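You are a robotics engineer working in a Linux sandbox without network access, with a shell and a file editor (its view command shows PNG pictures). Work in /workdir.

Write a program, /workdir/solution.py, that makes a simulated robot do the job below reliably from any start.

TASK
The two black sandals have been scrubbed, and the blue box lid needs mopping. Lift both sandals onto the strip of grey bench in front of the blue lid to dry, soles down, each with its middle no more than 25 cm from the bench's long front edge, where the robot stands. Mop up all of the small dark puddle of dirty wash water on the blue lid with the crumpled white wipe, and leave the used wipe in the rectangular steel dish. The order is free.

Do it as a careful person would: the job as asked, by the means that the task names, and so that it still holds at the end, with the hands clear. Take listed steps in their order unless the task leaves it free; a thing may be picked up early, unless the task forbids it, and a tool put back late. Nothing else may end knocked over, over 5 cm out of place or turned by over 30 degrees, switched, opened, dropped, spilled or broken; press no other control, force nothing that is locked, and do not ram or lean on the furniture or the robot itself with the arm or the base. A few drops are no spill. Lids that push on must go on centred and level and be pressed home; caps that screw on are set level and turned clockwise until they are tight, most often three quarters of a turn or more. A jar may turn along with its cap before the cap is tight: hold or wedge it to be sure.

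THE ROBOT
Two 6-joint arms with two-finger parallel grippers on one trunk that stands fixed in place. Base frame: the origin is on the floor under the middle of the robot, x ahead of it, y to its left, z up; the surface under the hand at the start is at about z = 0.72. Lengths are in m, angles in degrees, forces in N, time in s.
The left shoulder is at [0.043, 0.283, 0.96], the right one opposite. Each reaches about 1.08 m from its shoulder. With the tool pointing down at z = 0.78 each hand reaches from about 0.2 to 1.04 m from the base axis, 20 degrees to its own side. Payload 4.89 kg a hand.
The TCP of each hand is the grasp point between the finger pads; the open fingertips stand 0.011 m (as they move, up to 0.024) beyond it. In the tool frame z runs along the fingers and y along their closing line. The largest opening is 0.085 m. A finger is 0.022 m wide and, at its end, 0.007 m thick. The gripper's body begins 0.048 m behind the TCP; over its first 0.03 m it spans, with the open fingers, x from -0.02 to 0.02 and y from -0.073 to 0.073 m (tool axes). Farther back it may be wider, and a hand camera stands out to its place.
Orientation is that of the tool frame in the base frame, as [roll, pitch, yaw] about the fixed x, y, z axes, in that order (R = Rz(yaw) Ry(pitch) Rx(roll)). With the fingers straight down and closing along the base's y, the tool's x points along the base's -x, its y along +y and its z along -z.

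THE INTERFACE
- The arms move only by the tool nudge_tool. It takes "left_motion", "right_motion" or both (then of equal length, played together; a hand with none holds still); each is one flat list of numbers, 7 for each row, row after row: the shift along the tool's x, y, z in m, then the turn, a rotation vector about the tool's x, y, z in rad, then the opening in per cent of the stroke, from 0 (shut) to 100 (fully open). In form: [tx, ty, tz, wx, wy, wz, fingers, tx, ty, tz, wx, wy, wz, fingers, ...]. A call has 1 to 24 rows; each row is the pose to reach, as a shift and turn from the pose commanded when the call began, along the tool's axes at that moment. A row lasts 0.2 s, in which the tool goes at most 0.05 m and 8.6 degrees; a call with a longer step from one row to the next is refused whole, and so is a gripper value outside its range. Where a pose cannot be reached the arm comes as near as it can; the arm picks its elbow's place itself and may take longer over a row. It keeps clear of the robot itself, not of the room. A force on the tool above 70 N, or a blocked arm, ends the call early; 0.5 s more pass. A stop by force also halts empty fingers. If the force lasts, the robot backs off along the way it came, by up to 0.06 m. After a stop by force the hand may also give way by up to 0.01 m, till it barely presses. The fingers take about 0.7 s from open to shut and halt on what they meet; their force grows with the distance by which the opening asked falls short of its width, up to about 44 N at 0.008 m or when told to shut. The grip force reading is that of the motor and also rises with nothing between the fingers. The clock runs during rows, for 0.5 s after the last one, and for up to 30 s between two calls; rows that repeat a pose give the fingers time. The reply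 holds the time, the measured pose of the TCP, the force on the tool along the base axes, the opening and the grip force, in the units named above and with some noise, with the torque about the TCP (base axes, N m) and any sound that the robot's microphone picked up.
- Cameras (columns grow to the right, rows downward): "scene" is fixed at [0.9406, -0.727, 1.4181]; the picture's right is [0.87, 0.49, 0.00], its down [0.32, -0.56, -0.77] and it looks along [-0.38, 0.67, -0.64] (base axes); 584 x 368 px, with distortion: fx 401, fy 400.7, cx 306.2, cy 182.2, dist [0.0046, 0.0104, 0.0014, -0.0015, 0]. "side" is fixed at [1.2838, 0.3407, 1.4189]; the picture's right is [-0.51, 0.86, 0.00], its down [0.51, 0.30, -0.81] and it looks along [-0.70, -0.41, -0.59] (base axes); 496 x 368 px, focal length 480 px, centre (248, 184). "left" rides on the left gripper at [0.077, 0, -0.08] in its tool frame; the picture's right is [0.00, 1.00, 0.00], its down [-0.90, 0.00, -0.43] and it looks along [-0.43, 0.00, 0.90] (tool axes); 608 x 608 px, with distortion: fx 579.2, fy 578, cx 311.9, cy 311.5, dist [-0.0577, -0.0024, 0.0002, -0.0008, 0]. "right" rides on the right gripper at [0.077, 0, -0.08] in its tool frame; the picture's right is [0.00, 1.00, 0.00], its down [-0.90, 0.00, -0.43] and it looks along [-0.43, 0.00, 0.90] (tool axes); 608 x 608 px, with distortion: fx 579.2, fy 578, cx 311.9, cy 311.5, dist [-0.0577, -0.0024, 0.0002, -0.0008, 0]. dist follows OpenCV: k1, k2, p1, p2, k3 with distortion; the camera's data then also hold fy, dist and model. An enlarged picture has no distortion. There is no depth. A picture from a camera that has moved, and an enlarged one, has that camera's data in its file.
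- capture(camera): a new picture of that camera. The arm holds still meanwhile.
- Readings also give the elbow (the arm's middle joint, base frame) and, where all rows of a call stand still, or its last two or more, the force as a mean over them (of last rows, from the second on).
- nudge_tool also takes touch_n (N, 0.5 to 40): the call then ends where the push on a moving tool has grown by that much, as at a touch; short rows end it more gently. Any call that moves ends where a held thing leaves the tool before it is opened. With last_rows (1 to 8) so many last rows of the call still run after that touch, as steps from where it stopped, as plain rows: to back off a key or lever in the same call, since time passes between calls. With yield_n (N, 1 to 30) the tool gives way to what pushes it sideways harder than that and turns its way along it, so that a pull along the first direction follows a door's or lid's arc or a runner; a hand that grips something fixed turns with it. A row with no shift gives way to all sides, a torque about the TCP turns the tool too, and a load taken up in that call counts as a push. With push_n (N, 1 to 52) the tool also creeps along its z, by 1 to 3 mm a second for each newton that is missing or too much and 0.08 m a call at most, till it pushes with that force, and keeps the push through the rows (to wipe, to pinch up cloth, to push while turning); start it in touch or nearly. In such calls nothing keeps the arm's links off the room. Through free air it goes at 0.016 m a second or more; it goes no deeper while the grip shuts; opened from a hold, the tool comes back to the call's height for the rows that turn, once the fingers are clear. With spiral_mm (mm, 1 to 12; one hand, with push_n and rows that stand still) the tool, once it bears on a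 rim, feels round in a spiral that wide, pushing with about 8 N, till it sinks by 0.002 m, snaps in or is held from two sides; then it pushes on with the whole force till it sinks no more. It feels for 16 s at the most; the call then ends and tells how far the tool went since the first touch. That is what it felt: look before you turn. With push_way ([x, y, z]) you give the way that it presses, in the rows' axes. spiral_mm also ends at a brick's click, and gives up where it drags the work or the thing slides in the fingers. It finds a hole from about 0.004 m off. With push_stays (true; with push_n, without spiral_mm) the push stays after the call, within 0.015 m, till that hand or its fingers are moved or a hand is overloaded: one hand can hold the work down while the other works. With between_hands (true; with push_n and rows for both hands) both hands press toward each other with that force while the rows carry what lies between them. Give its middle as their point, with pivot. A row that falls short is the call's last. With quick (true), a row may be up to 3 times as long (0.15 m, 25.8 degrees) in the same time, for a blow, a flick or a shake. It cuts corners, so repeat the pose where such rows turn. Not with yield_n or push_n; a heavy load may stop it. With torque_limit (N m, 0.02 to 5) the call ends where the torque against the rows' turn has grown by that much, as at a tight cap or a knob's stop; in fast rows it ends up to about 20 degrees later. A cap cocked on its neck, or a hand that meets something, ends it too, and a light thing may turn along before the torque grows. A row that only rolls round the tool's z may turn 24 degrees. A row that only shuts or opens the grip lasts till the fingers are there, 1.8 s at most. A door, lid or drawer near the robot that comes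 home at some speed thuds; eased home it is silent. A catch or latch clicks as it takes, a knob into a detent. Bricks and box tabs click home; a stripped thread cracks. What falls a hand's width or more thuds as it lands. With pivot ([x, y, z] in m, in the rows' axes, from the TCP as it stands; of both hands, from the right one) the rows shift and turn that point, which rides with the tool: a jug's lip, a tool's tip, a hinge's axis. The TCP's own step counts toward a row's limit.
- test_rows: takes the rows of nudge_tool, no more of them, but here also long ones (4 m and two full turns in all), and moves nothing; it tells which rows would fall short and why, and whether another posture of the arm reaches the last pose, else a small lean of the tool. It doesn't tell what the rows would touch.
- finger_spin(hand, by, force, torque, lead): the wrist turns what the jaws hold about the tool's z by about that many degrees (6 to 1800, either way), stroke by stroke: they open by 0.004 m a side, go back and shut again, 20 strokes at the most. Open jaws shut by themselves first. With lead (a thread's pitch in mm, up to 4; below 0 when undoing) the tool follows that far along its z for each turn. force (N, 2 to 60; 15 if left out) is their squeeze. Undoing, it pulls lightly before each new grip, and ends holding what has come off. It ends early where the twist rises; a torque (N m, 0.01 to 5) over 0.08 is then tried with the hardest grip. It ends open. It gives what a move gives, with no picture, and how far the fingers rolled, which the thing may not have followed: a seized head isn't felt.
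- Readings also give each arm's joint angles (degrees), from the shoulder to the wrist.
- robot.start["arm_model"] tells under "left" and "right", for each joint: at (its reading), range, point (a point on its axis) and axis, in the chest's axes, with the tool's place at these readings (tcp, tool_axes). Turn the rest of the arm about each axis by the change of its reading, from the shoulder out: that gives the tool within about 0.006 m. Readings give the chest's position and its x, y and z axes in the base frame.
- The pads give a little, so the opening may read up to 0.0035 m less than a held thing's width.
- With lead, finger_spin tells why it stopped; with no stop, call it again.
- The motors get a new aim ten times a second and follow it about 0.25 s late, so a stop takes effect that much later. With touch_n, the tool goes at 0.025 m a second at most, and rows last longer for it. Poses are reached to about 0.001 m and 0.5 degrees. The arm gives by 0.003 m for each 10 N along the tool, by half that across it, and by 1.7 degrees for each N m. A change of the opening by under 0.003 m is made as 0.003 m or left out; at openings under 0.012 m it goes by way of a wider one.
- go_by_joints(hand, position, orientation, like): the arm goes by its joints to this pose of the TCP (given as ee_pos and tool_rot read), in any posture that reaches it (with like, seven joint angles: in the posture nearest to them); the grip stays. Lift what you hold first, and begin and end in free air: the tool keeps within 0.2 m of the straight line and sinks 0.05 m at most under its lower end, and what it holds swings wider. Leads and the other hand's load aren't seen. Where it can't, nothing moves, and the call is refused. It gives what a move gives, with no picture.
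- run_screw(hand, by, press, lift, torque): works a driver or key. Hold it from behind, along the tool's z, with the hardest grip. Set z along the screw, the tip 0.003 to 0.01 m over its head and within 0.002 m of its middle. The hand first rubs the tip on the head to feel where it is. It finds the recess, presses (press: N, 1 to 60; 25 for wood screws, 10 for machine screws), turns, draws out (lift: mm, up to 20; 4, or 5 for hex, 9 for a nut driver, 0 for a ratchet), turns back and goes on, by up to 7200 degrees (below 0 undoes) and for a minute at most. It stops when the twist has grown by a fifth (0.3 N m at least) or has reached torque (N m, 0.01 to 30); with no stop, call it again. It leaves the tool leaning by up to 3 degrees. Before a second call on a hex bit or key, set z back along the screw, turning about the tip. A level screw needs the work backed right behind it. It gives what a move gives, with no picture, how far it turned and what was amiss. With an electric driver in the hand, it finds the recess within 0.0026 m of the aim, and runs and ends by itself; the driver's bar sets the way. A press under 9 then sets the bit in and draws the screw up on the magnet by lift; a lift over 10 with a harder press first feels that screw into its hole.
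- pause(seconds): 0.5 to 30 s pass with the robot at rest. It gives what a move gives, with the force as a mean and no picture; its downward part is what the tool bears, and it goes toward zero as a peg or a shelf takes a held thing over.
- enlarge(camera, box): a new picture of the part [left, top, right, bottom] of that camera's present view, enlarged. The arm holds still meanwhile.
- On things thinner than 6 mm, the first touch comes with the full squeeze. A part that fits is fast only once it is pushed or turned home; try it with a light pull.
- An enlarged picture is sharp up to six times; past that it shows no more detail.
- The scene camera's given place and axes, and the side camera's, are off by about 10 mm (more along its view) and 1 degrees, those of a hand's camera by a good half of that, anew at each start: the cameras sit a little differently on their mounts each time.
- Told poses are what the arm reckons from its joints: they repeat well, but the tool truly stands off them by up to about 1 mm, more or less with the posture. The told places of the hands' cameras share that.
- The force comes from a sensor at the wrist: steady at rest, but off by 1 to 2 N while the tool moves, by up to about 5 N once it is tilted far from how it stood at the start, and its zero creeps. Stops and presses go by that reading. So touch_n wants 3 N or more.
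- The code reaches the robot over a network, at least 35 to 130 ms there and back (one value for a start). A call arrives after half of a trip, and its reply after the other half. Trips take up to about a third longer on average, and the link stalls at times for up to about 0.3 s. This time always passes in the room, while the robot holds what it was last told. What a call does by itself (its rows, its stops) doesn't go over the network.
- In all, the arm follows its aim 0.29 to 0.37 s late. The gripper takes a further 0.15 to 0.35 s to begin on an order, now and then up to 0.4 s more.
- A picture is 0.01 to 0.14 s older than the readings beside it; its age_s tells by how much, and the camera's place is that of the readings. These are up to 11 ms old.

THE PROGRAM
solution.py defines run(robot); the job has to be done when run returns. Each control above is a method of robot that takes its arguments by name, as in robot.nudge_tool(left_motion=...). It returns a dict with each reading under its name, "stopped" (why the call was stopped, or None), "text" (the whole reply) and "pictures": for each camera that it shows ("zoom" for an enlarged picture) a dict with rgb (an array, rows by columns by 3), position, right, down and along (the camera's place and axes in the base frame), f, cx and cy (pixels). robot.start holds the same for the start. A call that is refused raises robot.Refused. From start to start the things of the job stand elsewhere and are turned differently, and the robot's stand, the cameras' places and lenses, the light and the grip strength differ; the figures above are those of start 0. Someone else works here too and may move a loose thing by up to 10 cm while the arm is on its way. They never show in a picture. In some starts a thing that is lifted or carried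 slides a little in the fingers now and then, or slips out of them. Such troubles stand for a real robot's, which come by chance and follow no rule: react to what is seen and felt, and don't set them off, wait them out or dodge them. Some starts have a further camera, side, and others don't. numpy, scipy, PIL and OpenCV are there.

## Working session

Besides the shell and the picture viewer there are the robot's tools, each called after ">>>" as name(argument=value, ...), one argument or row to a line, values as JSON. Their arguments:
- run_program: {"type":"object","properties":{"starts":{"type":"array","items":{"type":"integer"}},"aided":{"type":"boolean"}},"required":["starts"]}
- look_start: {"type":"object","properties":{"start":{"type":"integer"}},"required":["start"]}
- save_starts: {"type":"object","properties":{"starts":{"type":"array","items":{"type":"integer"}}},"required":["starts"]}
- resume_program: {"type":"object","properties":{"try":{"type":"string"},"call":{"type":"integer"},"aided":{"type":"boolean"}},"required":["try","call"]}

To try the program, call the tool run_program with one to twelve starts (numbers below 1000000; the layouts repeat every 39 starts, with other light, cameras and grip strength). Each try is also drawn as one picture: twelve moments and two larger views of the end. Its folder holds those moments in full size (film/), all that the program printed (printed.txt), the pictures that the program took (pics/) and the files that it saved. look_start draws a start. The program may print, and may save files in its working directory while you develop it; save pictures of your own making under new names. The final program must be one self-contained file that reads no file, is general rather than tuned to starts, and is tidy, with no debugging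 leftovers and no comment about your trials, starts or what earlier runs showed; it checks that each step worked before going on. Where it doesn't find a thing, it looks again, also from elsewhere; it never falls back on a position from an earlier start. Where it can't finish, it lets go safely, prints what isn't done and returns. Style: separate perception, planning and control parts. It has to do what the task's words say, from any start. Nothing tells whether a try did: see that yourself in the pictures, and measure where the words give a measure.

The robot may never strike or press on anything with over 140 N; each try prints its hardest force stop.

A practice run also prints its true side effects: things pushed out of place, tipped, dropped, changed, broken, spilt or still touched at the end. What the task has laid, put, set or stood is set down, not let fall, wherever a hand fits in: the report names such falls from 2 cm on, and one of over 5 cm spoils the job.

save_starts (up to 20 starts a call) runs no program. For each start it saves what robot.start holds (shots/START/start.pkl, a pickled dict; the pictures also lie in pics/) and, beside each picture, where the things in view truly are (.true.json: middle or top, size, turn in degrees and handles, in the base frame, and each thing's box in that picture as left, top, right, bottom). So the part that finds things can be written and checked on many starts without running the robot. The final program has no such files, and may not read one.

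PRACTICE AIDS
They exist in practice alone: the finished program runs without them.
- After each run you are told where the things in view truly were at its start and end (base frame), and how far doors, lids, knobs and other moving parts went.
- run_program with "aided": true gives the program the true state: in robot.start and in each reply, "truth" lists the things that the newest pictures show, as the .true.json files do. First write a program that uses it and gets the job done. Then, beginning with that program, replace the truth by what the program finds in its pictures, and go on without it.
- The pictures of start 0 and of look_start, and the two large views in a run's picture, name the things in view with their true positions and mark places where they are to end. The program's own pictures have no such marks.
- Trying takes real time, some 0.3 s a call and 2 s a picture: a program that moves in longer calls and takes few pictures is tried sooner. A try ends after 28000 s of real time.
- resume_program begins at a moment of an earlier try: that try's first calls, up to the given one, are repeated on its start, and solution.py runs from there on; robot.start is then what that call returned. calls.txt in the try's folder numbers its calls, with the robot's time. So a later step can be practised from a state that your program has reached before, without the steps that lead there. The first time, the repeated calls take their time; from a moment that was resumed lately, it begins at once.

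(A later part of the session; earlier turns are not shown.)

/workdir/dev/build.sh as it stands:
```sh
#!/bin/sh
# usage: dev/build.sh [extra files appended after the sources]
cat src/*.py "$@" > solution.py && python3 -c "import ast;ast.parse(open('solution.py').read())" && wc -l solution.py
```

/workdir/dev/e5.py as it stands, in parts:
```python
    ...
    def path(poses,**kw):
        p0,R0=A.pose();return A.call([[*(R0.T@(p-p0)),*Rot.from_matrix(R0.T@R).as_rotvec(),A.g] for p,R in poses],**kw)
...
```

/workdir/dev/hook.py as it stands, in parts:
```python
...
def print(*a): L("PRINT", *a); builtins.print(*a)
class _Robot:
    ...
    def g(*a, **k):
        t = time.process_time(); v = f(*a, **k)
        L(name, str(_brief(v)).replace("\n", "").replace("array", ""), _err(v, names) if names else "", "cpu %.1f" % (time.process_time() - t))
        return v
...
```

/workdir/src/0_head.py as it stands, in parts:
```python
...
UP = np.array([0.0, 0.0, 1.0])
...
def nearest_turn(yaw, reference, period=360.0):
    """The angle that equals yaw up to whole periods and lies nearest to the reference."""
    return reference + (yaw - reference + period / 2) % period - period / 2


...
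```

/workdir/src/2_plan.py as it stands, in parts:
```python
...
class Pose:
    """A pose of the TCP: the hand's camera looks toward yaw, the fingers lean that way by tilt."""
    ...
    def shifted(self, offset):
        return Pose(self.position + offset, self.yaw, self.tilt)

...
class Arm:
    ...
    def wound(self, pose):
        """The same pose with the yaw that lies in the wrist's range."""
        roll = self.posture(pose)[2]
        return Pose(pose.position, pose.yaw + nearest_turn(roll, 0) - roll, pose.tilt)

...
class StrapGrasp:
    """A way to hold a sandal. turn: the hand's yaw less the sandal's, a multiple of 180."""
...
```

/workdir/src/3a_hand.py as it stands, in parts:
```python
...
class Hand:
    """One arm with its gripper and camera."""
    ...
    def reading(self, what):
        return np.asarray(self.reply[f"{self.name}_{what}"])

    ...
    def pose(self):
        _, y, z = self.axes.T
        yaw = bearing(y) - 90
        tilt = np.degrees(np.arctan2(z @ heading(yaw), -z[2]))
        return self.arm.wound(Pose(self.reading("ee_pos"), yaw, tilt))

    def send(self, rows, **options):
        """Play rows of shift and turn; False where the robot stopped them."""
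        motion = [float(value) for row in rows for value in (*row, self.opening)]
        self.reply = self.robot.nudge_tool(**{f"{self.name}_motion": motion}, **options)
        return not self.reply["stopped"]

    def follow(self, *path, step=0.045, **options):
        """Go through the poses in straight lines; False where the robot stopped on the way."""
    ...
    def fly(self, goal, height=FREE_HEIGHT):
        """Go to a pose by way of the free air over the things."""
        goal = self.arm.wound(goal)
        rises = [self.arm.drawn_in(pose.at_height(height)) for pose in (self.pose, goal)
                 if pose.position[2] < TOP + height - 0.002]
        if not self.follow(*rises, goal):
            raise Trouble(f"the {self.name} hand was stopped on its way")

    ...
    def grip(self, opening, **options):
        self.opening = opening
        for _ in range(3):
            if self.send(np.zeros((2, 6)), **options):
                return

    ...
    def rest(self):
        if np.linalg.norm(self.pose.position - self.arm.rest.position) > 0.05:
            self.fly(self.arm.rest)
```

```bash
cd /workdir && for f in runs/008_start9 runs/008_start0 runs/007_start8 runs/007_start0 runs/006_start8 runs/005_start12; do echo == $f; cat $f/log.txt $f/printed.txt 2>/dev/null | cut -c1-230 | head -24; done; sed -n 1,40p dev/e5.py | cut -c1-220
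```

```text
== runs/008_start9
{'name': 'black right sandal', 'centre': [0.714, 0.211, 0.76], 'size': [0.27, 0.108, 0.079], 'yaw': 136.0, 'tilt': 0, 'foot_top_z': [0.72, 0.799]} 0.0580/34
x -0.070: y0.000 z0.0202
x 0.110: y0.000 z0.0202
x -0.053: y0.000 z0.0197
x -0.048: y0.000 z0.0276
x -0.025: y0.000 z0.0780 y0.020 z0.0759 y0.030 z0.0716 y0.040 z0.0641 y0.046 z0.0560 y0.050 z0.0499 y0.053 z0.0467
x 0.010: y0.000 z0.0722 y0.030 z0.0668 y0.040 z0.0611 y0.046 z0.0554 y0.050 z0.0512 y0.055 z0.0420
x 0.060: y0.000 z0.0582 y0.030 z0.0555 y0.045 z0.0491 y0.055 z0.0381
table 0.0
== runs/008_start0
{'name': 'black right sandal', 'centre': [0.744, 0.136, 0.76], 'size': [0.27, 0.108, 0.079], 'yaw': 136.0, 'tilt': 0, 'foot_top_z': [0.72, 0.799]} 0.0648/40
B t 25.9 [0.4495, -0.0595, 0.8298] [179.5, 40.0, -90.1] F [-0.8, -0.2, -1.2] T [0.09, -0.07, -0.08] w 0.0852 0.2 stop 
down [0.446, 0.123, 0.76] 92.0 0 [0.27, 0.108, 0.079] 0.0857/0 [-0.5  0.2  6.3]
lift [0.452, 0.125, 0.784] 93.0 1 [0.27, 0.108, 0.079] 0.0656/36 [ 0.3  0.7 -1.8]
open [0.448, 0.125, 0.76] 91.0 0 [0.27, 0.108, 0.079] 0.0857/1 [0.9 0.  0.2]
down [0.446, 0.119, 0.76] 90.0 0 [0.27, 0.108, 0.079] 0.0857/2 [-3.   1.6 21.6]
lift [0.444, 0.122, 0.782] 91.0 0 [0.27, 0.108, 0.079] 0.0656/36 [ 0.3 -0.3 -1.6]
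open [0.444, 0.121, 0.76] 90.0 0 [0.27, 0.108, 0.079] 0.0857/1 [-0.7  0.  -0.5]
== runs/007_start8
-0.040 0.000 0.033 0 | down F [ 0. -2. 13.] shut 0.0689/26 F [ 2. -2. 10.] | lift tilt 1 foot 0.745 dF -2.4 carry tilt 1 foot 0.749 rel [0.002 0.005] 0.0672/26 | rel F [ 1. -0.  1.]  moved [-0.004 -0.003] dyaw 1 up-tilt 0 0.760
-0.040 0.004 0.033 0 | down F [  2. -12.  23.] shut 0.0595/1 F [-1. -0. -1.] | lift tilt 0 foot 0.720 dF -0.6 carry tilt 0 foot 0.720 rel [0.091 0.046] 0.0000/23 | rel F [ 0. -0. -0.]  moved [0. 0.] dyaw 0 up-tilt 0 0.760
-0.040 -0.004 0.033 0 | down F [-0.  6. 12.] shut 0.0689/22 F [2. 0. 4.] | lift tilt 1 foot 0.748 dF -1.7 carry tilt 0 foot 0.751 rel [ 0.003 -0.012] 0.0675/24 | rel F [15. -1. 20.]  moved [-0.022  0.011] dyaw -1 up-tilt 0 0.759
-0.033 0.000 0.033 0 | down F [ 0.  0. 18.] shut 0.0703/24 F [ 2.  3. 11.] | lift tilt 1 foot 0.745 dF -1.9 carry tilt 1 foot 0.748 rel [0.002 0.001] 0.0689/24 | rel F [-0.  0.  0.]  moved [-0.003 -0.001] dyaw 0 up-tilt 0 0.760
-0.033 0.004 0.033 0 | down F [  1. -10.  21.] shut 0.0700/24 F [0. 0. 9.] | lift tilt 0 foot 0.746 dF -2.2 carry tilt 1 foot 0.749 rel [0.003 0.015] 0.0683/25 | rel F [-0.  0. -0.]  moved [-0.005 -0.002] dyaw 1 up-tilt 0 0.760
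-0.033 -0.004 0.033 0 | down F [ 0.  6. 17.] shut 0.0703/26 F [ 1.  6. 13.] | lift tilt 8 foot 0.725 dF -2.0 carry tilt 7 foot 0.729 rel [ 0.003 -0.009] 0.0689/24 | rel F [-0. -1.  0.]  moved [-0.003  0.003] dyaw -1 up-tilt 0 0.76
-0.046 0.000 0.033 0 | down F [-1. -1.  6.] shut 0.0683/26 F [ 2.  4. 12.] | lift tilt 2 foot 0.741 dF -1.7 carry tilt 12 foot 0.717 rel [0.003 0.001] 0.0668/24 | rel F [-1. -1.  2.] : the force on the too moved [-0.011 -0.004] dy
-0.040 0.000 0.026 0 | down F [-1. -2.  8.] shut 0.0689/25 F [-1. -4.  8.] | lift tilt 10 foot 0.717 dF -1.2 carry tilt 11 foot 0.717 rel [0.002 0.006] 0.0675/25 | rel F [-0.  1.  0.]  moved [-0.002 -0.003] dyaw 1 up-tilt 0 0.760
== runs/007_start0
-0.040 0.000 0.033 0 | down F [ 0. -0. 14.] shut 0.0653/37 F [ 1.  2. 10.] | lift tilt 0 foot 0.743 dF -2.3 carry tilt 1 foot 0.749 rel [0.002 0.005] 0.0653/35 | rel F [-0. -1. 13.]  moved [-0.021  0.015] dyaw 0 up-tilt 0 0.759
-0.040 0.004 0.033 0 | down F [-1. -7. 18.] shut 0.0653/41 F [ 0. -5. 12.] | lift tilt 1 foot 0.744 dF -2.5 carry tilt 4 foot 0.739 rel [0.005 0.016] 0.0644/37 | rel F [16.  4. 23.]  moved [-0.027 -0.01 ] dyaw 2 up-tilt 0 0.759
-0.040 -0.004 0.033 0 | down F [-2.  2.  6.] shut 0.0656/36 F [ 2.  4. 10.] | lift tilt 0 foot 0.748 dF -2.3 carry tilt 0 foot 0.751 rel [ 0.003 -0.013] 0.0644/39 | rel F [11. -3. 18.]  moved [-0.023  0.014] dyaw 0 up-tilt 0 0.759
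-0.033 0.000 0.033 0 | down F [ 3. -3. 17.] shut 0.0665/39 F [ 4. -6. 11.] | lift tilt 0 foot 0.745 dF -1.3 carry tilt 0 foot 0.750 rel [0.002 0.011] 0.0660/36 | rel F [ 2.  3. 10.]  moved [-0.014 -0.002] dyaw 3 up-tilt 0 0.760
-0.033 0.004 0.033 0 | down F [ -2. -10.  12.] shut 0.0660/41 F [ 1. -5. 11.] | lift tilt 0 foot 0.746 dF -2.0 carry tilt 0 foot 0.751 rel [0.005 0.016] 0.0656/38 | rel F [0. 1. 1.]  moved [-0.004 -0.001] dyaw 2 up-tilt 0 0.760
-0.033 -0.004 0.033 0 | down F [ 0.  6. 10.] shut 0.0665/36 F [ 0.  2. 10.] | lift tilt 0 foot 0.747 dF -2.6 carry tilt 0 foot 0.751 rel [ 0.003 -0.013] 0.0660/35 | rel F [ 1. -1.  0.]  moved [-0.005  0.003] dyaw -2 up-tilt 0 0.76
-0.046 0.000 0.033 0 | down F [-1. -3.  3.] shut 0.0000/33 F [ 0. -0. -0.] | lift tilt 0 foot 0.720 dF -1.0 carry tilt 0 foot 0.720 rel [0.14  0.064] 0.0000/33 | rel F [-0. -1. -1.]  moved [0. 0.] dyaw 0 up-tilt 0 0.760
-0.040 0.000 0.026 0 | down F [-1. -3.  3.] shut 0.0653/37 F [ 3. -3. 14.] | lift tilt 1 foot 0.747 dF -2.6 carry tilt 2 foot 0.727 rel [0.022 0.005] 0.0644/39 | rel F [ 0. -0. -0.]  moved [-0.002 -0.001] dyaw 1 up-tilt 0 0.760
== runs/006_start8
--- -0.033 0 0.044 0
down [0.813, -0.058, 0.76] yaw -6.0 tilt 0 foot 0.72 | z 0.7817 F [-3.3, -2.7, 13.8] w 0.0858 1.1 
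shut [0.814, -0.055, 0.76] yaw -7.0 tilt 0 foot 0.72 | z 0.7812 F [-2.3, -2.0, 12.8] w 0.0693 24.4 
lift [0.813, -0.054, 0.782] yaw -6.0 tilt 1 foot 0.74 | z 0.8036 F [-0.9, -0.7, -1.7] w 0.0672 25.4 
carry [0.664, -0.054, 0.788] yaw -7.0 tilt 0 foot 0.748 | z 0.8094 F [-0.6, 0.0, -1.7] w 0.0675 24.8 
set [0.813, -0.054, 0.76] yaw -7.0 tilt 0 foot 0.72 | z 0.7811 F [-4.0, -2.5, 8.4] w 0.0679 26.8 
open [0.813, -0.056, 0.76] yaw -6.0 tilt 0 foot 0.72 | z 0.7814 F [-0.7, 0.7, 1.1] w 0.0858 0.2 
up0.010 [0.813, -0.057, 0.76] yaw -6.0 tilt 0 foot 0.72 | z 0.7814 F [-2.7, 0.8, 3.5] w 0.0858 0.1 
up0.018 [0.813, -0.057, 0.76] yaw -6.0 tilt 0 foot 0.72 | z 0.7916 F [-0.4, 0.0, -0.2] w 0.0851 0.1 
up0.026 [0.813, -0.057, 0.76] yaw -6.0 tilt 0 foot 0.72 | z 0.8013 F [-0.7, 0.3, -0.3] w 0.0851 0.0 
up0.040 [0.813, -0.057, 0.76] yaw -6.0 tilt 0 foot 0.72 | z 0.8150 F [-0.8, -0.4, 0.0] w 0.0851 0.1 
--- -0.033 0.004 0.044 65
down [0.814, -0.055, 0.758] yaw -6.0 tilt 2 foot 0.717 | z 0.7834 F [-2.2, -6.9, 13.7] w 0.0858 0.7 
shut [0.815, -0.047, 0.759] yaw -7.0 tilt 1 foot 0.719 | z 0.7818 F [-3.2, -3.8, 11.8] w 0.0675 29.7 
lift [0.815, -0.041, 0.78] yaw -7.0 tilt 0 foot 0.74 | z 0.8031 F [-0.5, 0.0, -2.6] w 0.0661 29.8 
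carry [0.664, -0.044, 0.784] yaw -7.0 tilt 3 foot 0.737 | z 0.8099 F [-0.2, -0.1, -1.6] w 0.0655 28.6 
set [0.816, -0.044, 0.76] yaw -7.0 tilt 1 foot 0.72 | z 0.7847 F [-7.1, -4.0, 15.1] w 0.0661 29.9 
open [0.815, -0.048, 0.76] yaw -6.0 tilt 2 foot 0.719 | z 0.7852 F [-1.1, 0.7, 1.8] w 0.0851 1.1 
up0.010 [0.815, -0.048, 0.76] yaw -6.0 tilt 2 foot 0.719 | z 0.7806 F [-1.6, 3.8, 8.5] w 0.0851 1.2 
up0.018 [0.814, -0.052, 0.76] yaw -5.0 tilt 0 foot 0.72 | z 0.7896 F [-0.8, 0.1, 0.1] w 0.0851 0.4 
up0.026 [0.814, -0.051, 0.76] yaw -5.0 tilt 0 foot 0.72 | z 0.8004 F [-0.6, -0.6, 0.4] w 0.0851 0.0 
up0.040 [0.814, -0.051, 0.76] yaw -5.0 tilt 0 foot 0.72 | z 0.8153 F [-0.8, 0.1, -0.2] w 0.0851 0.0 
--- -0.033 -0.004 0.044 65
down [0.814, -0.053, 0.758] yaw -5.0 tilt 2 foot 0.717 | z 0.7828 F [-3.0, 4.4, 13.3] w 0.0864 2.1 
== runs/005_start12
down -0.054 t 4.8 [0.7566, 0.1726, 0.7435] [179.9, 0.1, 135.9] F [1.6, -0.4, 1.7] T [0.06, 0.13, 0.07] w 0.0853 0.0 stop 
 shut t 8.1 [0.7564, 0.1731, 0.7462] [179.6, 0.0, 136.1] F [-0.9, -0.3, 11.0] T [0.36, 0.12, 0.0] w 0.058 38.6 stop 
 lift t 10.0 [0.7558, 0.173, 0.7921] [-179.7, 0.1, 136.1] F [-0.4, -0.3, -2.1] T [-0.01, -0.14, 0.02] w 0.0576 36.6 stop 
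 hold t 11.1 [0.756, 0.173, 0.7922] [-179.8, 0.1, 136.1] F [-0.6, -0.2, -2.3] T [-0.01, -0.16, 0.01] w 0.0576 36.7 stop 
   truth [0.714, 0.21, 0.806] 136.0 1 [0.765, 0.846]
 hold t 17.8 [0.756, 0.173, 0.7922] [-179.8, 0.1, 136.1] F [-0.6, -0.2, -2.3] T [-0.04, -0.16, 0.02] w 0.0576 37.3 stop 
   truth [0.714, 0.21, 0.806] 136.0 1 [0.765, 0.846]
 set t 19.6 [0.7569, 0.1737, 0.7467] [-179.8, 0.0, 136.1] F [-0.6, -0.3, -1.1] T [-0.02, -0.16, 0.02] w 0.0576 36.7 stop 
 off t 23.2 [0.7559, 0.1733, 0.8401] [179.7, 0.0, 135.6] F [-0.2, -0.7, -0.1] T [0.11, 0.0, 0.0] w 0.085 0.1 stop 
   truth [0.715, 0.209, 0.76] 136.0 0 [0.72, 0.799]
down -0.054 t 26.6 [0.7557, 0.1729, 0.7436] [-179.9, 0.1, 136.1] F [-1.6, -0.5, 5.7] T [0.1, 0.1, 0.1] w 0.0853 2.1 stop 
 shut t 29.3 [0.7553, 0.1726, 0.7449] [-179.4, -0.1, 136.2] F [-2.7, -2.6, 6.7] T [-0.15, 0.36, 0.11] w 0.0698 10.4 stop 
 lift t 31.2 [0.7554, 0.1729, 0.7921] [179.8, -0.1, 136.2] F [0.0, -0.2, -1.6] T [0.01, -0.01, 0.02] w 0.0695 6.9 stop 
 hold t 32.3 [0.7555, 0.1728, 0.7922] [179.8, -0.1, 136.2] F [0.0, -0.4, -1.5] T [0.05, 0.0, 0.03] w 0.0695 7.0 stop 
   truth [0.713, 0.217, 0.793] 137.0 16 [0.717, 0.869]
 hold t 39.0 [0.7555, 0.1728, 0.7922] [179.8, -0.1, 136.2] F [0.0, -0.5, -1.6] T [0.07, 0.01, 0.03] w 0.0695 6.9 stop 
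   truth [0.713, 0.217, 0.793] 137.0 16 [0.717, 0.869]
 set t 40.8 [0.7551, 0.1729, 0.7461] [179.8, 0.0, 135.7] F [-0.3, -0.5, 0.8] T [0.21, 0.24, 0.01] w 0.0695 8.0 stop 
 off t 44.4 [0.7553, 0.1729, 0.8401] [179.8, 0.0, 135.7] F [-0.5, -0.8, -1.0] T [0.13, -0.09, 0.02] w 0.0853 0.0 stop 
   truth [0.714, 0.211, 0.76] 135.0 0 [0.72, 0.799]
down -0.054 t 48.5 [0.754, 0.1744, 0.7412] [179.7, -25.2, 135.0] F [0.7, -0.6, 0.8] T [0.29, -0.02, -0.07] w 0.0853 0.2 stop 
 shut t 50.1 [0.7539, 0.1737, 0.7423] [179.8, -25.3, 134.9] F [0.8, -1.9, -1.0] T [0.21, 0.01, -0.07] w 0.0616 41.1 stop : the held thing left the tool; th
 lift t 52.0 [0.7537, 0.1737, 0.7927] [180.0, -25.0, 134.8] F [0.4, -1.4, -2.9] T [0.19, 0.04, -0.07] w 0.058 36.3 stop 
 hold t 53.1 [0.7538, 0.1737, 0.7922] [180.0, -25.0, 134.8] F [0.4, -1.5, -2.8] T [0.19, 0.05, -0.07] w 0.058 36.5 stop 
def run(robot):
    st={'last':robot.start};k=which(robot)
    name='black right sandal';hand='left'
    A=Arm(robot,hand,st);Z=np.array([0,0,1.])
    def T():return truth(st['last'],name)
    def F():return np.array(st['last'][hand+'_wrist_force'])
    def W():return '%.4f/%d'%(st['last'][hand+'_gripper_width'],st['last'][hand+'_finger_force'])
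    def frm(t):return np.array([*t['centre'][:2],.72]),Rot.from_euler('z',t['yaw'],degrees=True).as_matrix()
    def RR(Y,pitch):return Y@Rot.from_euler('y',-pitch,degrees=True).as_matrix()@np.diag([1.,-1,-1])
    def path(poses,**kw):
        p0,R0=A.pose();return A.call([[*(R0.T@(p-p0)),*Rot.from_matrix(R0.T@R).as_rotvec(),A.g] for p,R in poses],**kw)
    trials={8:[(gx,gy,h,0) for gx,h in[(-0.04,0.033),(-0.033,0.033)] for gy in(0,.004,-.004)]+[(-0.046,0,.033,0),(-0.04,0,.026,0)],
            0:[(gx,gy,h,0) for gx,h in[(-0.04,0.033),(-0.033,0.033)] for gy in(0,.004,-.004)]+[(-0.046,0,.033,0),(-0.04,0,.026,0)],
            3:[(gx,gy,h,p) for gx,h,p in[(-0.04,0.033,-28),(-0.036,0.033,20)] for gy in(0,.004,-.004)]+[(-0.046,0,.033,-28),(-0.04,0,.026,-28)]}[k]
    for i,(gx,gy,h,pitch) in enumerate(trials):
        c,Y=frm(T());R=RR(Y,pitch);p=c+Y@[gx,gy-0.001,h]-0.011*R[:,2]
        A.g=100;A.move(p+Z*0.08,R);
        c,Y=frm(T());R=RR(Y,pitch);p=c+Y@[gx,gy-0.001,h]-0.011*R[:,2]
        A.move(p+Z*0.035,R);F0=F()
        A.move(p,R,step=0.008);s='%.3f %.3f %.3f %d | down F %s'%(gx,gy,h,pitch,(Y.T@(F()-F0)).round(0))
        A.grip(0,5);s+=' shut %s F %s'%(W(),(Y.T@(F()-F0)).round(0))
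        A.move(p+Z*0.035,R,step=0.01);t=T();s+=' | lift tilt %d foot %.3f dF %.1f'%(t['tilt'],t['foot_top_z'][0],F()[2]-F0[2])
        A.move(p+Z*0.035+[-.15,0,0],R,step=0.03)
        sh=np.array([0.55,0.25,.72])-c
        A.move(p+Z*0.035+sh,R,step=0.03);t=T();s+=' carry tilt %d foot %.3f rel %s %s'%(t['tilt'],t['foot_top_z'][0],(Y.T@(frm(t)[0]-c-sh))[:2].round(3),W())
        p=p+sh;c=c+sh
        A.move(p+Z*0.002,R,step=0.01);A.grip(100,4);t1=T()
        poses=[]
        for u in np.linspace(0,1,7)[1:]:
            Ru=RR(Y,pitch+(max(pitch,5)-pitch)*u);tip=c+Y@[gx+(-0.06-gx)*u,gy-0.001,h+(0.006-h)*u];poses.append((tip-0.011*Ru[:,2],Ru))
        r=path(poses);s+=' | rel F %s %s'%((Y.T@(F()-F0)).round(0),str(r['stopped'])[28:50])
        q=poses[-1][0]+Y@[-0.012,0,0.002];A.move(q,Ru,step=.006);t2=T();A.move(q+Z*0.03,Ru,step=.01);t3=T();A.move(q+Z*.1,Ru)
        s+=' moved %s dyaw %d up-tilt %d %.3f'%((Y.T@(frm(t2)[0]-frm(t1)[0]))[:2].round(3),t2['yaw']-t1['yaw'],t3['tilt'],t3['centre'][2])
        print(s)
```

```bash
cd /workdir && cat > dev/sum6.py <<'E'
import re,sys,os
for f in ['runs/006_start8','runs/006_start2','runs/006_start3']:
    print('==',f);t=''
    for n in('log.txt','printed.txt'):
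        if os.path.exists(f+'/'+n):t+=open(f+'/'+n).read()
    for blk in t.split('--- ')[1:]:
        L=blk.strip().split('\n');s=L[0]
        for l in L[1:]:
            m=re.match(r'(\S+) \[.*?\] yaw \S+ tilt (\d+) foot (\S+) \| z (\S+) F \[.*, (\S+)\] w (\S+) (\S+)',l)
            if m and m[1] in('down','lift','carry','up0.040'):s+=f' | {m[1]} t{m[2]} f{m[3]} z{m[4][:5]} F{m[5]} w{m[6][:5]}/{m[7][:2]}'
        print(s)
E
python3 dev/sum6.py; sed -n 1,30p dev/e4.py | cut -c1-200; for f in runs/005_start{0,9,12,13}; do echo == $f; cat $f/log.txt $f/printed.txt 2>/dev/null | grep -A1 -E "^ hold" | grep -v '^--' | paste - - | awk 'NR%2==0' | sed -E 's/\] F.* w / w /' | cut -c1-170; done; grep -n "for " dev/e3.py | cut -c1-260
```

```text
== runs/006_start8
-0.033 0 0.044 0 | down t0 f0.72 z0.781 F13.8 w0.085/1. | lift t1 f0.74 z0.803 F-1.7 w0.067/25 | carry t0 f0.748 z0.809 F-1.7 w0.067/24 | up0.040 t0 f0.72 z0.815 F0.0 w0.085/0.
-0.033 0.004 0.044 65 | down t2 f0.717 z0.783 F13.7 w0.085/0. | lift t0 f0.74 z0.803 F-2.6 w0.066/29 | carry t3 f0.737 z0.809 F-1.6 w0.065/28 | up0.040 t0 f0.72 z0.815 F-0.2 w0.085/0.
-0.033 -0.004 0.044 65 | down t2 f0.717 z0.782 F13.3 w0.086/2. | lift t9 f0.716 z0.802 F-1.6 w0.07/29 | carry t8 f0.723 z0.810 F-1.2 w0.066/29 | up0.040 t0 f0.72 z0.815 F0.3 w0.085/0.
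-0.033 0 0.036 0 | down t0 f0.72 z0.775 F19.7 w0.085/0. | lift t0 f0.743 z0.796 F-2.0 w0.068/25 | carry t4 f0.739 z0.801 F-1.5 w0.068/25 | up0.040 t14 f0.717 z0.807 F-1.7 w0.085/0.
== runs/006_start2
-0.033 0 0.044 0 | down t0 f0.72 z0.773 F0.3 w0.085/0. | lift t0 f0.72 z0.808 F-0.7 w0.0/36 | carry t0 f0.72 z0.811 F4.7 w0.0/36 | up0.040 t0 f0.72 z0.813 F-1.1 w0.085/0.
-0.033 0.004 0.044 65 | down t4 f0.713 z0.785 F19.9 w0.086/2. | lift t1 f0.73 z0.796 F-2.3 w0.063/29 | carry t1 f0.718 z0.811 F0.9 w0.053/0. | up0.040 t0 f0.72 z0.813 F-1.5 w0.085/0.
-0.033 -0.004 0.044 65 | down t3 f0.714 z0.783 F16.9 w0.086/4. | lift t0 f0.733 z0.798 F-2.5 w0.063/30 | carry t0 f0.742 z0.808 F-2.6 w0.063/29 | up0.040 t0 f0.72 z0.813 F-0.6 w0.084/0.
-0.033 0 0.036 0 | down t0 f0.72 z0.772 F7.8 w0.085/2. | lift t0 f0.744 z0.795 F-2.6 w0.063/40 | carry t1 f0.749 z0.801 F-2.1 w0.063/40 | up0.040 t14 f0.717 z0.805 F-1.7 w0.085/1.
== runs/006_start3
-0.033 0 0.044 0 | down t1 f0.72 z0.782 F11.5 w0.085/0. | lift t1 f0.719 z0.808 F0.5 w0.028/1. | carry t0 f0.72 z0.806 F0.1 w0.0/24 | up0.040 t0 f0.72 z0.811 F-0.8 w0.085/0.
-0.033 0.004 0.044 65 | down t0 f0.72 z0.817 F0.3 w0.085/0. | lift t0 f0.72 z0.816 F0.4 w0.055/0. | carry t0 f0.72 z0.808 F-0.3 w0.055/0. | up0.040 t0 f0.72 z0.803 F-0.3 w0.085/0.
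-0.033 -0.004 0.044 65 | down t0 f0.72 z0.804 F0.0 w0.085/0. | lift t0 f0.718 z0.804 F0.2 w0.055/0. | carry t0 f0.72 z0.807 F-0.3 w0.055/0. | up0.040 t0 f0.72 z0.804 F-0.4 w0.085/0.
-0.033 0 0.036 0 | down t0 f0.72 z0.803 F0.1 w0.085/0. | lift t2 f0.711 z0.806 F4.7 w0.0/23 | carry t0 f0.72 z0.798 F0.6 w0.0/22 | up0.040 t0 f0.72 z0.795 F0.2 w0.085/0.
def run(robot):
    st={'last':robot.start};k=which(robot)
    name='black left sandal'
    hand,pitch,roll={2:('left',-28,0),3:('right',-14,-18),25:('right',6,-4),8:('right',0,0)}[k]
    A=Arm(robot,hand,st)
    def tr(cap=False):
        r=robot.capture(camera='scene') if cap else st['last']
        t=truth(r,name);l=st['last']
        return t,'%s yaw %s tilt %s foot %s | z %.4f F %s w %s %s %s'%(t['centre'],t['yaw'],t['tilt'],t['foot_top_z'][0],l[hand+'_ee_pos'][2],l[hand+'_wrist_force'],l[hand+'_gripper_width'],l[hand+'_f
    def P(tag):print(tag,tr()[1])
    Z=np.array([0,0,1.]);t=truth(robot.start,name);t0=t
    for gx,gy,h,g in [(-0.033,0,0.044,0),(-0.033,0.004,0.044,65),(-0.033,-0.004,0.044,65),(-0.033,0,0.036,0)]:
        Y=Rot.from_euler('z',t['yaw'],degrees=True).as_matrix();c=np.array([*t['centre'][:2],.72])
        R=Y@Rot.from_euler('x',roll,degrees=True).as_matrix()@Rot.from_euler('y',-pitch,degrees=True).as_matrix()@np.diag([1.,-1,-1])
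        if R[0,0]>0:R=R@np.diag([-1.,-1,1])
        up=Y@Rot.from_euler('x',roll,degrees=True).as_matrix()@Z
        tip=c+Y@[gx,gy+0.002,0.03]+up*(h-0.03);p=tip-0.011*R[:,2]
        print('---',gx,gy,h,g)
        A.g=100;A.move(p+up*0.06,R);A.move(p+up*0.03,R);tr(True)
        A.move(p,R,step=0.008);P('down')
        A.grip(g,5);P('shut')
        A.move(p+Z*0.035,R,step=0.01);P('lift')
        A.move(p+Z*0.035+[-.15,0,0],R,step=0.02);P('carry')
        A.move(p+Z*0.035,R,step=0.02)
        A.move(p+Z*0.002,R,step=0.01);P('set')
        A.grip(100,4);P('open')
        for dz in(0.01,0.018,0.026,0.04):A.move(p+up*dz,R,step=0.01);P('up%.3f'%dz)
        t=tr(True)[0]
== runs/005_start0
 hold t 18.5 [0.7382, 0.1891, 0.824] [-179.5, 0.4, 135.9 w 0.0768 7.8 stop 	   truth [0.713, 0.203, 0.797] 135.0 18 [0.716, 0.878]
 hold t 41.4 [0.7386, 0.1885, 0.8235] [-179.7, 0.2, 136.3 w 0.0712 15.8 stop 	   truth [0.71, 0.204, 0.802] 136.0 1 [0.759, 0.845]
 hold t 63.5 [0.7365, 0.1882, 0.8182] [-179.6, 0.0, 136.9 w 0.0751 10.7 stop 	   truth [0.708, 0.203, 0.799] 136.0 15 [0.726, 0.871]
== runs/005_start9
 hold t 17.9 [0.7447, 0.1843, 0.8177] [179.9, 0.2, 135.8 w 0.0748 7.5 stop 	   truth [0.718, 0.211, 0.797] 136.0 18 [0.717, 0.876]
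 hold t 39.4 [0.7512, 0.1774, 0.8129] [-179.7, 0.0, 136.4 w 0.0745 8.3 stop 	   truth [0.716, 0.208, 0.796] 137.0 18 [0.716, 0.875]
 hold t 61.2 [0.7617, 0.1706, 0.7982] [-180.0, -0.2, 137.3 w 0.0705 11.7 stop 	   truth [0.725, 0.202, 0.795] 137.0 17 [0.717, 0.872]
== runs/005_start12
 hold t 17.8 [0.756, 0.173, 0.7922] [-179.8, 0.1, 136.1 w 0.0576 37.3 stop 	   truth [0.714, 0.21, 0.806] 136.0 1 [0.765, 0.846]
 hold t 39.0 [0.7555, 0.1728, 0.7922] [179.8, -0.1, 136.2 w 0.0695 6.9 stop 	   truth [0.713, 0.217, 0.793] 137.0 16 [0.717, 0.869]
 hold t 59.8 [0.7538, 0.1737, 0.7923] [180.0, -25.0, 134.8 w 0.058 36.1 stop 	   truth [0.71, 0.215, 0.809] 135.0 0 [0.768, 0.849]
== runs/005_start13
 hold t 18.5 [0.777, 0.2028, 0.8437] [179.7, -39.8, 136.3 w 0.0 30.8 stop 	   truth [0.705, 0.209, 0.76] 132.0 0 [0.72, 0.799]
 hold t 40.4 [0.7486, 0.1948, 0.8202] [180.0, -45.3, 128.1 w 0.0077 5.6 stop 	   truth [0.69, 0.187, 0.816] 141.0 10 [0.759, 0.874]
18:      for gx,tip,g in ([(-0.03,0.046,88),(-0.03,0.046,80),(-0.03,0.04,85)] if k==0 else [(-0.038,0.04,85),(-0.045,0.035,85),(-0.045,0.02,80)]):
21:        for h in (0.06,0.055,0.05,tip):
26:      for gx,tilt,g in [(-0.054,0,0),(-0.054,0,80),(-0.054,25,0)]:
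33:      for gx,tilt,h,g in [(-0.04,40,0.05,0),(-0.038,45,0.05,8)]:
```

```bash
cd /workdir && cat > dev/x2.py <<'E'


import builtins
_log=open('log.txt','w')
def run(robot):
    H=Hand(robot,'left');Hand(robot,'right').rest();name='black right sandal'
    def T():return [t for t in H.reply['truth'] if t['name']==name][0]
    def S():t=T();return np.r_[t['centre'][:2],t['yaw'],1]
    def F():return H.reading('wrist_force')
    def still():H.send(np.zeros((3,6)));return F()[2]
    def tf():t=T();return 't%d f%d'%(t['tilt'],1000*(t['foot_top_z'][0]-.72))
    o=np.array([t for t in robot.start['truth'] if t['name']=='bench front'][0]['top'][:2])
    spots=[np.r_[o+[.07,.16],140,1],np.r_[o+[.07,-.04],120,1]]
    trials=[(x,y,h,0) for x in(-.03,-.02,-.008) for y,h in((0,.044),(.003,.044),(-.003,.044),(0,.040),(0,.048))]+[(-.025,y,.044,t) for t in(-10,10) for y in(.002,-.002)]+[(-.055,0,.008,0)]
    for i,(x,y,h,tilt) in enumerate(trials):
        for _ in range(2):
            s=S();g=StrapGrasp('left',H.arm.wound(Pose(H.pose.position,s[2])).yaw-s[2],tilt);tip=(x,y,h);p=g.pose(s,tip)
            H.fly(g.pose(s,(x,y,.095)),.1)
        f0=still();H.follow(g.pose(s,(x,y,.062)));H.follow(p,step=.008)
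        out='%d %d %d %d | h%d F%d'%(x*1e3,y*1e3,h*1e3,tilt,1000*(H.pose.position[2]-.731),F()[2]);H.grip(0)
        z0=H.pose.position[2];H.follow(p.shifted(UP*.033),step=.01);out+=' w%d/%d | %s'%(H.width*1e3,H.reading('finger_force'),tf())
        goal=spots[i%2].copy();goal[2]=nearest_turn(goal[2],s[2]);q=g.pose(goal,tip)
        H.follow(q.shifted(UP*.033),step=.025);f1=still();H.send(np.zeros((10,6)));out+=' | %s dF%.1f'%(tf(),f1-f0)
        H.follow(q.shifted(UP*.003),step=.005,touch_n=5);out+=' | set %d'%(1000*(H.pose.position[2]-z0));H.grip(100);out+=' F%.1f'%(still()-f0)
        H.follow(H.pose.shifted(UP*.018),step=.006);out+=' | up %s dF%.1f'%(tf(),still()-f0)
        if T()['tilt']>1 or T()['foot_top_z'][0]>.722:
            out+=' STUCK';H.follow(q);H.follow(g.pose(goal,(-.06,0,.008)),g.pose(goal,(-.076,0,.008)),step=.006)
        H.follow(H.pose.shifted(UP*.05),step=.02);builtins.print(out,file=_log,flush=True)
        if T()['tilt']>20:break
E
dev/build.sh dev/x2.py
```

```text
1098 solution.py
```

>>> run_program(
  starts=[3,0,2],
  aided=true,
)

```text
start 3: the program ran to its end; ended at 512 s after 326 calls; force stops 4, the hardest at 70 N; side effects: none; picture: runs/021_start3/film.png
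truly, at the start (base frame, m): black right sandal middle [0.766, 0.309, 0.76], turned 136.0 degrees; bench front top [0.428, 0.22, 0.72], turned -90.0 degrees; black left sandal middle [0.98, -0.052, 0.76], turned 128.0 degrees; white wipe middle [0.809, -0.285, 0.731], its own corners [[0.805, -0.205, 0.727], [0.737, -0.35, 0.722], [0.851, -0.383, 0.72], [0.83, -0.211, 0.725]], 61% lying open; steel dish for used swabs middle [0.515, -0.15, 0.729], turned -150.0 degrees; pale blue toothbrush middle [0.77, 0.5, 0.727], turned 0.0 degrees; yellow hand brush middle [0.49, 0.6, 0.732], turned -90.0 degrees; cotton swab middle [0.918, 0.439, 0.747], turned -74.0 degrees; cotton swab middle [0.915, 0.445, 0.743], turned -99.0 degrees; cotton swab middle [0.917, 0.434, 0.741], turned -66.0 degrees; cotton swab middle [0.92, 0.444, 0.743], turned -99.0 degrees; cotton swab middle [0.921, 0.436, 0.741], turned -66.0 degrees; cotton swab middle [0.917, 0.449, 0.738], turned -112.0 degrees; cotton swab middle [0.926, 0.447, 0.746], turned -99.0 degrees; cotton swab middle [0.921, 0.43, 0.735], turned -51.0 degrees; cotton swab middle [0.925, 0.44, 0.741], turned -66.0 degrees
truly, at the end (base frame, m): black right sandal middle [0.497, 0.18, 0.76], turned 120.0 degrees; bench front top [0.428, 0.22, 0.72], turned -90.0 degrees; black left sandal middle [0.98, -0.052, 0.76], turned 128.0 degrees; white wipe middle [0.809, -0.285, 0.731], its own corners [[0.805, -0.205, 0.727], [0.737, -0.35, 0.722], [0.851, -0.383, 0.72], [0.83, -0.211, 0.725]], 61% lying open; steel dish for used swabs middle [0.515, -0.15, 0.729], turned -150.0 degrees; cream brush cup middle [0.66, -0.52, 0.768], turned -90.0 degrees
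truly, parts that move: steel pump dish slides from 0 (shut) to 6 (open) mm: -0 at the start, -0 to -0 on the way, -0 at the end

start 0: the program ran to its end; ended at 509 s after 327 calls; force stops 6, the hardest at 70 N; side effects: none; picture: runs/021_start0/film.png
truly, at the start (base frame, m): black right sandal middle [0.716, 0.209, 0.76], turned 136.0 degrees; bench front top [0.378, 0.12, 0.72], turned -90.0 degrees; black left sandal middle [0.901, -0.095, 0.76], turned 173.0 degrees; white wipe middle [0.759, -0.385, 0.731], its own corners [[0.755, -0.305, 0.727], [0.687, -0.45, 0.722], [0.801, -0.483, 0.72], [0.78, -0.311, 0.725]], 61% lying open; steel dish for used swabs middle [0.364, -0.24, 0.729], turned 131.0 degrees; steel pump dish middle [0.93, 0.192, 0.815], slid to -0.0 (shut 0.0, open 0.006); steel pump collar middle [0.93, 0.192, 0.768], turned -81.0 degrees; pale blue toothbrush middle [0.72, 0.4, 0.727], turned 0.0 degrees; cotton swab middle [0.868, 0.339, 0.747], turned -74.0 degrees; cotton swab middle [0.867, 0.334, 0.741], turned -66.0 degrees; cotton swab middle [0.865, 0.345, 0.743], turned -99.0 degrees; cotton swab middle [0.87, 0.344, 0.743], turned -99.0 degrees; cotton swab middle [0.871, 0.336, 0.741], turned -66.0 degrees; cotton swab middle [0.871, 0.33, 0.735], turned -51.0 degrees; cotton swab middle [0.876, 0.347, 0.746], turned -99.0 degrees; cotton swab middle [0.875, 0.34, 0.741], turned -66.0 degrees
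truly, at the end (base frame, m): black right sandal middle [0.446, 0.082, 0.76], turned 120.0 degrees; bench front top [0.378, 0.12, 0.72], turned -90.0 degrees; black left sandal middle [0.901, -0.095, 0.76], turned 173.0 degrees; white wipe middle [0.759, -0.385, 0.731], its own corners [[0.755, -0.305, 0.727], [0.687, -0.45, 0.722], [0.801, -0.483, 0.72], [0.78, -0.311, 0.725]], 61% lying open; steel dish for used swabs middle [0.364, -0.24, 0.729], turned 131.0 degrees; cream brush cup middle [0.61, -0.62, 0.768], turned -90.0 degrees; white bowl middle [0.918, 0.08, 0.75], turned -90.0 degrees
truly, parts that move: steel pump dish slides from 0 (shut) to 6 (open) mm: -0 at the start, -0 to -0 on the way, -0 at the end

start 2: the program ran to its end; ended at 528 s after 332 calls; force stops 3, the hardest at 70 N; side effects: none; picture: runs/021_start2/film.png
truly, at the start (base frame, m): black right sandal middle [0.766, 0.309, 0.76], turned 136.0 degrees; bench front top [0.428, 0.22, 0.72], turned -90.0 degrees; black left sandal middle [0.948, 0.029, 0.76], turned -162.0 degrees; white wipe middle [0.809, -0.285, 0.731], its own corners [[0.805, -0.205, 0.727], [0.737, -0.35, 0.722], [0.851, -0.383, 0.72], [0.83, -0.211, 0.725]], 61% lying open; steel dish for used swabs middle [0.559, -0.404, 0.729], turned -22.0 degrees; cream brush cup middle [0.66, -0.52, 0.768], turned -90.0 degrees; yellow hand brush middle [0.49, 0.6, 0.732], turned -90.0 degrees
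truly, at the end (base frame, m): black right sandal middle [0.498, 0.182, 0.76], turned 120.0 degrees; bench front top [0.428, 0.22, 0.72], turned -90.0 degrees; black left sandal middle [0.948, 0.029, 0.76], turned -162.0 degrees; white wipe middle [0.809, -0.285, 0.731], its own corners [[0.805, -0.205, 0.727], [0.737, -0.35, 0.722], [0.851, -0.383, 0.72], [0.83, -0.211, 0.725]], 61% lying open; steel dish for used swabs middle [0.559, -0.404, 0.729], turned -22.0 degrees; cream brush cup middle [0.66, -0.52, 0.768], turned -90.0 degrees; white bowl middle [0.968, 0.18, 0.75], turned -90.0 degrees
truly, parts that move: steel pump dish slides from 0 (shut) to 6 (open) mm: -0 at the start, -0 to -0 on the way, -0 at the end
```

```bash
cd /workdir; for k in 3 0 2; do echo == $k; cat runs/021_start$k/log.txt; done
```

```text
== 3
-30 0 44 0 | h50 F13 w67/26 | t0 f20 | t1 f26 dF-1.8 | set 1 F0.7 | up t0 f0 dF-0.6
-30 3 44 0 | h50 F13 w66/24 | t1 f13 | t9 f-7 dF-2.1 | set 6 F1.0 | up t0 f0 dF-0.2
-30 -3 44 0 | h50 F17 w43/1 | t0 f-3 | t0 f0 dF0.7 | set -4 F-0.6 | up t0 f0 dF-0.3
-30 0 40 0 | h46 F12 w68/24 | t1 f22 | t1 f26 dF-1.9 | set 1 F1.5 | up t7 f-3 dF-2.5 STUCK
-30 0 48 0 | h52 F14 w66/25 | t1 f22 | t10 f-1 dF-1.7 | set 2 F0.6 | up t0 f0 dF-1.1
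-20 0 44 0 | h50 F18 w68/25 | t0 f21 | t0 f27 dF-1.9 | set 0 F0.9 | up t0 f0 dF-0.4
-20 3 44 0 | h51 F12 w67/26 | t7 f-6 | t7 f-4 dF-2.2 | set 10 F-0.1 | up t0 f0 dF-1.0
-20 -3 44 0 | h50 F14 w67/24 | t0 f16 | t2 f21 dF-2.0 | set 4 F0.9 | up t0 f0 dF-0.4
-20 0 40 0 | h46 F14 w69/24 | t1 f21 | t0 f27 dF-2.2 | set 0 F0.3 | up t0 f0 dF-1.1
-20 0 48 0 | h52 F17 w67/25 | t1 f21 | t2 f17 dF-1.7 | set 7 F0.4 | up t0 f0 dF0.3
-8 0 44 0 | h50 F19 w69/26 | t0 f23 | t0 f28 dF-1.4 | set 1 F3.4 | up t0 f0 dF-1.1
-8 3 44 0 | h50 F17 w65/24 | t5 f-3 | t0 f-1 dF0.8 | set 33 F-0.8 | up t0 f0 dF-1.1
-8 -3 44 0 | h50 F11 w65/25 | t1 f11 | t2 f18 dF-1.3 | set 6 F1.4 | up t0 f0 dF0.0
-8 0 40 0 | h49 F17 w71/24 | t0 f24 | t0 f28 dF-1.5 | set 0 F0.9 | up t0 f16 dF-1.4 STUCK
-8 0 48 0 | h48 F0 w67/25 | t1 f31 | t2 f30 dF0.6 | set 2 F2.4 | up t0 f0 dF1.9
-25 2 44 -10 | h52 F20 w67/24 | t0 f19 | t0 f0 dF-0.8 | set -6 F-0.3 | up t0 f0 dF-1.2
-25 -2 44 -10 | h50 F8 w68/25 | t9 f-4 | t9 f2 dF-1.7 | set 2 F1.8 | up t0 f0 dF-0.5
-25 2 44 10 | h47 F9 w67/26 | t1 f23 | t1 f28 dF-2.0 | set 5 F1.0 | up t0 f0 dF-0.2
-25 -2 44 10 | h48 F15 w67/24 | t1 f22 | t0 f28 dF-0.4 | set 1 F2.6 | up t0 f0 dF-0.6
-55 0 8 0 | h9 F2 w60/25 | t10 f-3 | t10 f-2 dF-2.7 | set 11 F-0.9 | up t0 f0 dF-1.5
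== 0
-30 0 44 0 | h50 F8 w64/36 | t0 f18 | t0 f26 dF-2.2 | set 0 F0.7 | up t0 f0 dF-0.7
-30 3 44 0 | h49 F11 w64/40 | t7 f4 | t6 f9 dF-1.5 | set 34 F0.1 | up t0 f0 dF-0.3
-30 -3 44 0 | h49 F12 w65/35 | t1 f29 | t1 f-4 dF2.2 | set 35 F-0.4 | up t0 f0 dF-0.3
-30 0 40 0 | h45 F9 w66/35 | t1 f20 | t1 f25 dF-1.7 | set 0 F2.1 | up t7 f-3 dF-1.5 STUCK
-30 0 48 0 | h47 F0 w63/39 | t3 f30 | t3 f31 dF-0.3 | set 3 F3.0 | up t0 f0 dF0.9
-20 0 44 0 | h49 F17 w66/39 | t1 f24 | t1 f26 dF-1.5 | set 0 F-0.5 | up t0 f0 dF0.1
-20 3 44 0 | h49 F15 w66/36 | t0 f22 | t0 f27 dF-1.8 | set 4 F2.6 | up t0 f0 dF-0.7
-20 -3 44 0 | h48 F13 w66/39 | t0 f24 | t1 f28 dF-1.9 | set 0 F0.7 | up t0 f0 dF-0.8
-20 0 40 0 | h47 F11 w67/35 | t0 f21 | t1 f28 dF-2.2 | set 0 F0.9 | up t0 f0 dF-0.6
-20 0 48 0 | h52 F12 w65/36 | t1 f24 | t1 f27 dF-1.8 | set 0 F0.9 | up t0 f0 dF0.0
-8 0 44 0 | h49 F11 w66/38 | t0 f21 | t1 f-5 dF1.9 | set 26 F-0.4 | up t0 f0 dF-0.6
-8 3 44 0 | h50 F11 w0/11 | t1 f-4 | t0 f-1 dF1.0 | set 34 F0.0 | up t0 f0 dF-0.6
-8 -3 44 0 | h49 F13 w66/36 | t0 f20 | t0 f27 dF-2.0 | set 1 F2.1 | up t0 f0 dF-0.2
-8 0 40 0 | h47 F17 w68/37 | t1 f20 | t0 f-4 dF17.6 | set 39 F-0.5 | up t0 f0 dF-0.6
-8 0 48 0 | h52 F10 w66/36 | t0 f22 | t0 f26 dF-1.5 | set 0 F1.3 | up t0 f0 dF-0.3
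-25 2 44 -10 | h51 F8 w66/36 | t1 f21 | t1 f25 dF-1.6 | set 0 F1.2 | up t0 f0 dF-0.5
-25 -2 44 -10 | h49 F10 w65/40 | t12 f-4 | t12 f-2 dF-1.5 | set 4 F2.0 | up t0 f0 dF-0.5
-25 2 44 10 | h47 F9 w64/37 | t0 f20 | t3 f18 dF-2.1 | set 1 F2.9 | up t0 f0 dF-0.2
-25 -2 44 10 | h47 F9 w64/39 | t1 f22 | t1 f26 dF-1.3 | set 0 F1.6 | up t0 f0 dF0.0
-55 0 8 0 | h8 F0 w58/38 | t0 f29 | t0 f29 dF-1.8 | set 0 F0.3 | up t0 f0 dF-0.3
== 2
-30 0 44 0 | h49 F11 w63/36 | t0 f20 | t0 f-2 dF10.5 | set 33 F0.7 | up t0 f0 dF-0.3
-30 3 44 0 | h50 F13 w63/40 | t1 f28 | t0 f-4 dF48.8 | set 38 F0.1 | up t0 f0 dF-0.9
-30 -3 44 0 | h50 F21 w63/39 | t0 f26 | t0 f30 dF-1.3 | set 0 F2.3 | up t0 f0 dF-0.1
-30 0 40 0 | h48 F22 w64/38 | t1 f27 | t1 f28 dF-2.8 | set 0 F1.2 | up t7 f-3 dF-3.1 STUCK
-30 0 48 0 | h52 F10 w62/37 | t1 f21 | t1 f28 dF-1.4 | set 0 F1.0 | up t0 f0 dF-0.2
-20 0 44 0 | h51 F18 w64/36 | t1 f20 | t0 f26 dF-2.5 | set 1 F0.9 | up t0 f0 dF-0.6
-20 3 44 0 | h51 F14 w62/39 | t1 f12 | t2 f20 dF-1.5 | set 2 F1.5 | up t0 f0 dF-0.3
-20 -3 44 0 | h50 F15 w62/36 | t1 f13 | t1 f23 dF-1.7 | set 2 F2.4 | up t0 f0 dF-0.7
-20 0 40 0 | h48 F18 w64/39 | t0 f26 | t1 f25 dF-1.6 | set 0 F1.2 | up t0 f0 dF0.4
-20 0 48 0 | h52 F12 w63/39 | t0 f22 | t0 f28 dF-1.8 | set 0 F-0.1 | up t0 f0 dF-0.7
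-8 0 44 0 | h51 F18 w64/40 | t0 f22 | t0 f29 dF-2.7 | set 0 F1.1 | up t0 f0 dF-0.8
-8 3 44 0 | h50 F13 w60/39 | t1 f6 | t0 f-3 dF9.7 | set 28 F0.5 | up t0 f0 dF-0.1
-8 -3 44 0 | h50 F13 w64/40 | t1 f27 | t1 f28 dF-1.4 | set 0 F2.5 | up t0 f0 dF-0.4
-8 0 40 0 | h49 F24 w65/39 | t0 f20 | t4 f16 dF-1.7 | set 1 F0.6 | up t0 f0 dF-1.2
-8 0 48 0 | h52 F15 w64/40 | t0 f23 | t0 f28 dF-2.7 | set 0 F0.0 | up t0 f0 dF-0.9
-25 2 44 -10 | h51 F26 w64/37 | t0 f29 | t13 f-3 dF-2.0 | set 2 F-1.1 | up t0 f0 dF-0.2
-25 -2 44 -10 | h50 F13 w63/40 | t0 f23 | t1 f-6 dF12.4 | set 28 F-0.7 | up t0 f0 dF-1.0
-25 2 44 10 | h48 F10 w63/43 | t1 f26 | t1 f28 dF-1.7 | set 0 F3.3 | up t0 f0 dF0.1
-25 -2 44 10 | h48 F8 w63/39 | t0 f29 | t13 f-4 dF-1.3 | set 2 F2.3 | up t0 f0 dF-0.7
-55 0 8 0 | h9 F0 w56/39 | t0 f27 | t0 f29 dF-2.0 | set 0 F0.2 | up t0 f0 dF-1.1
```

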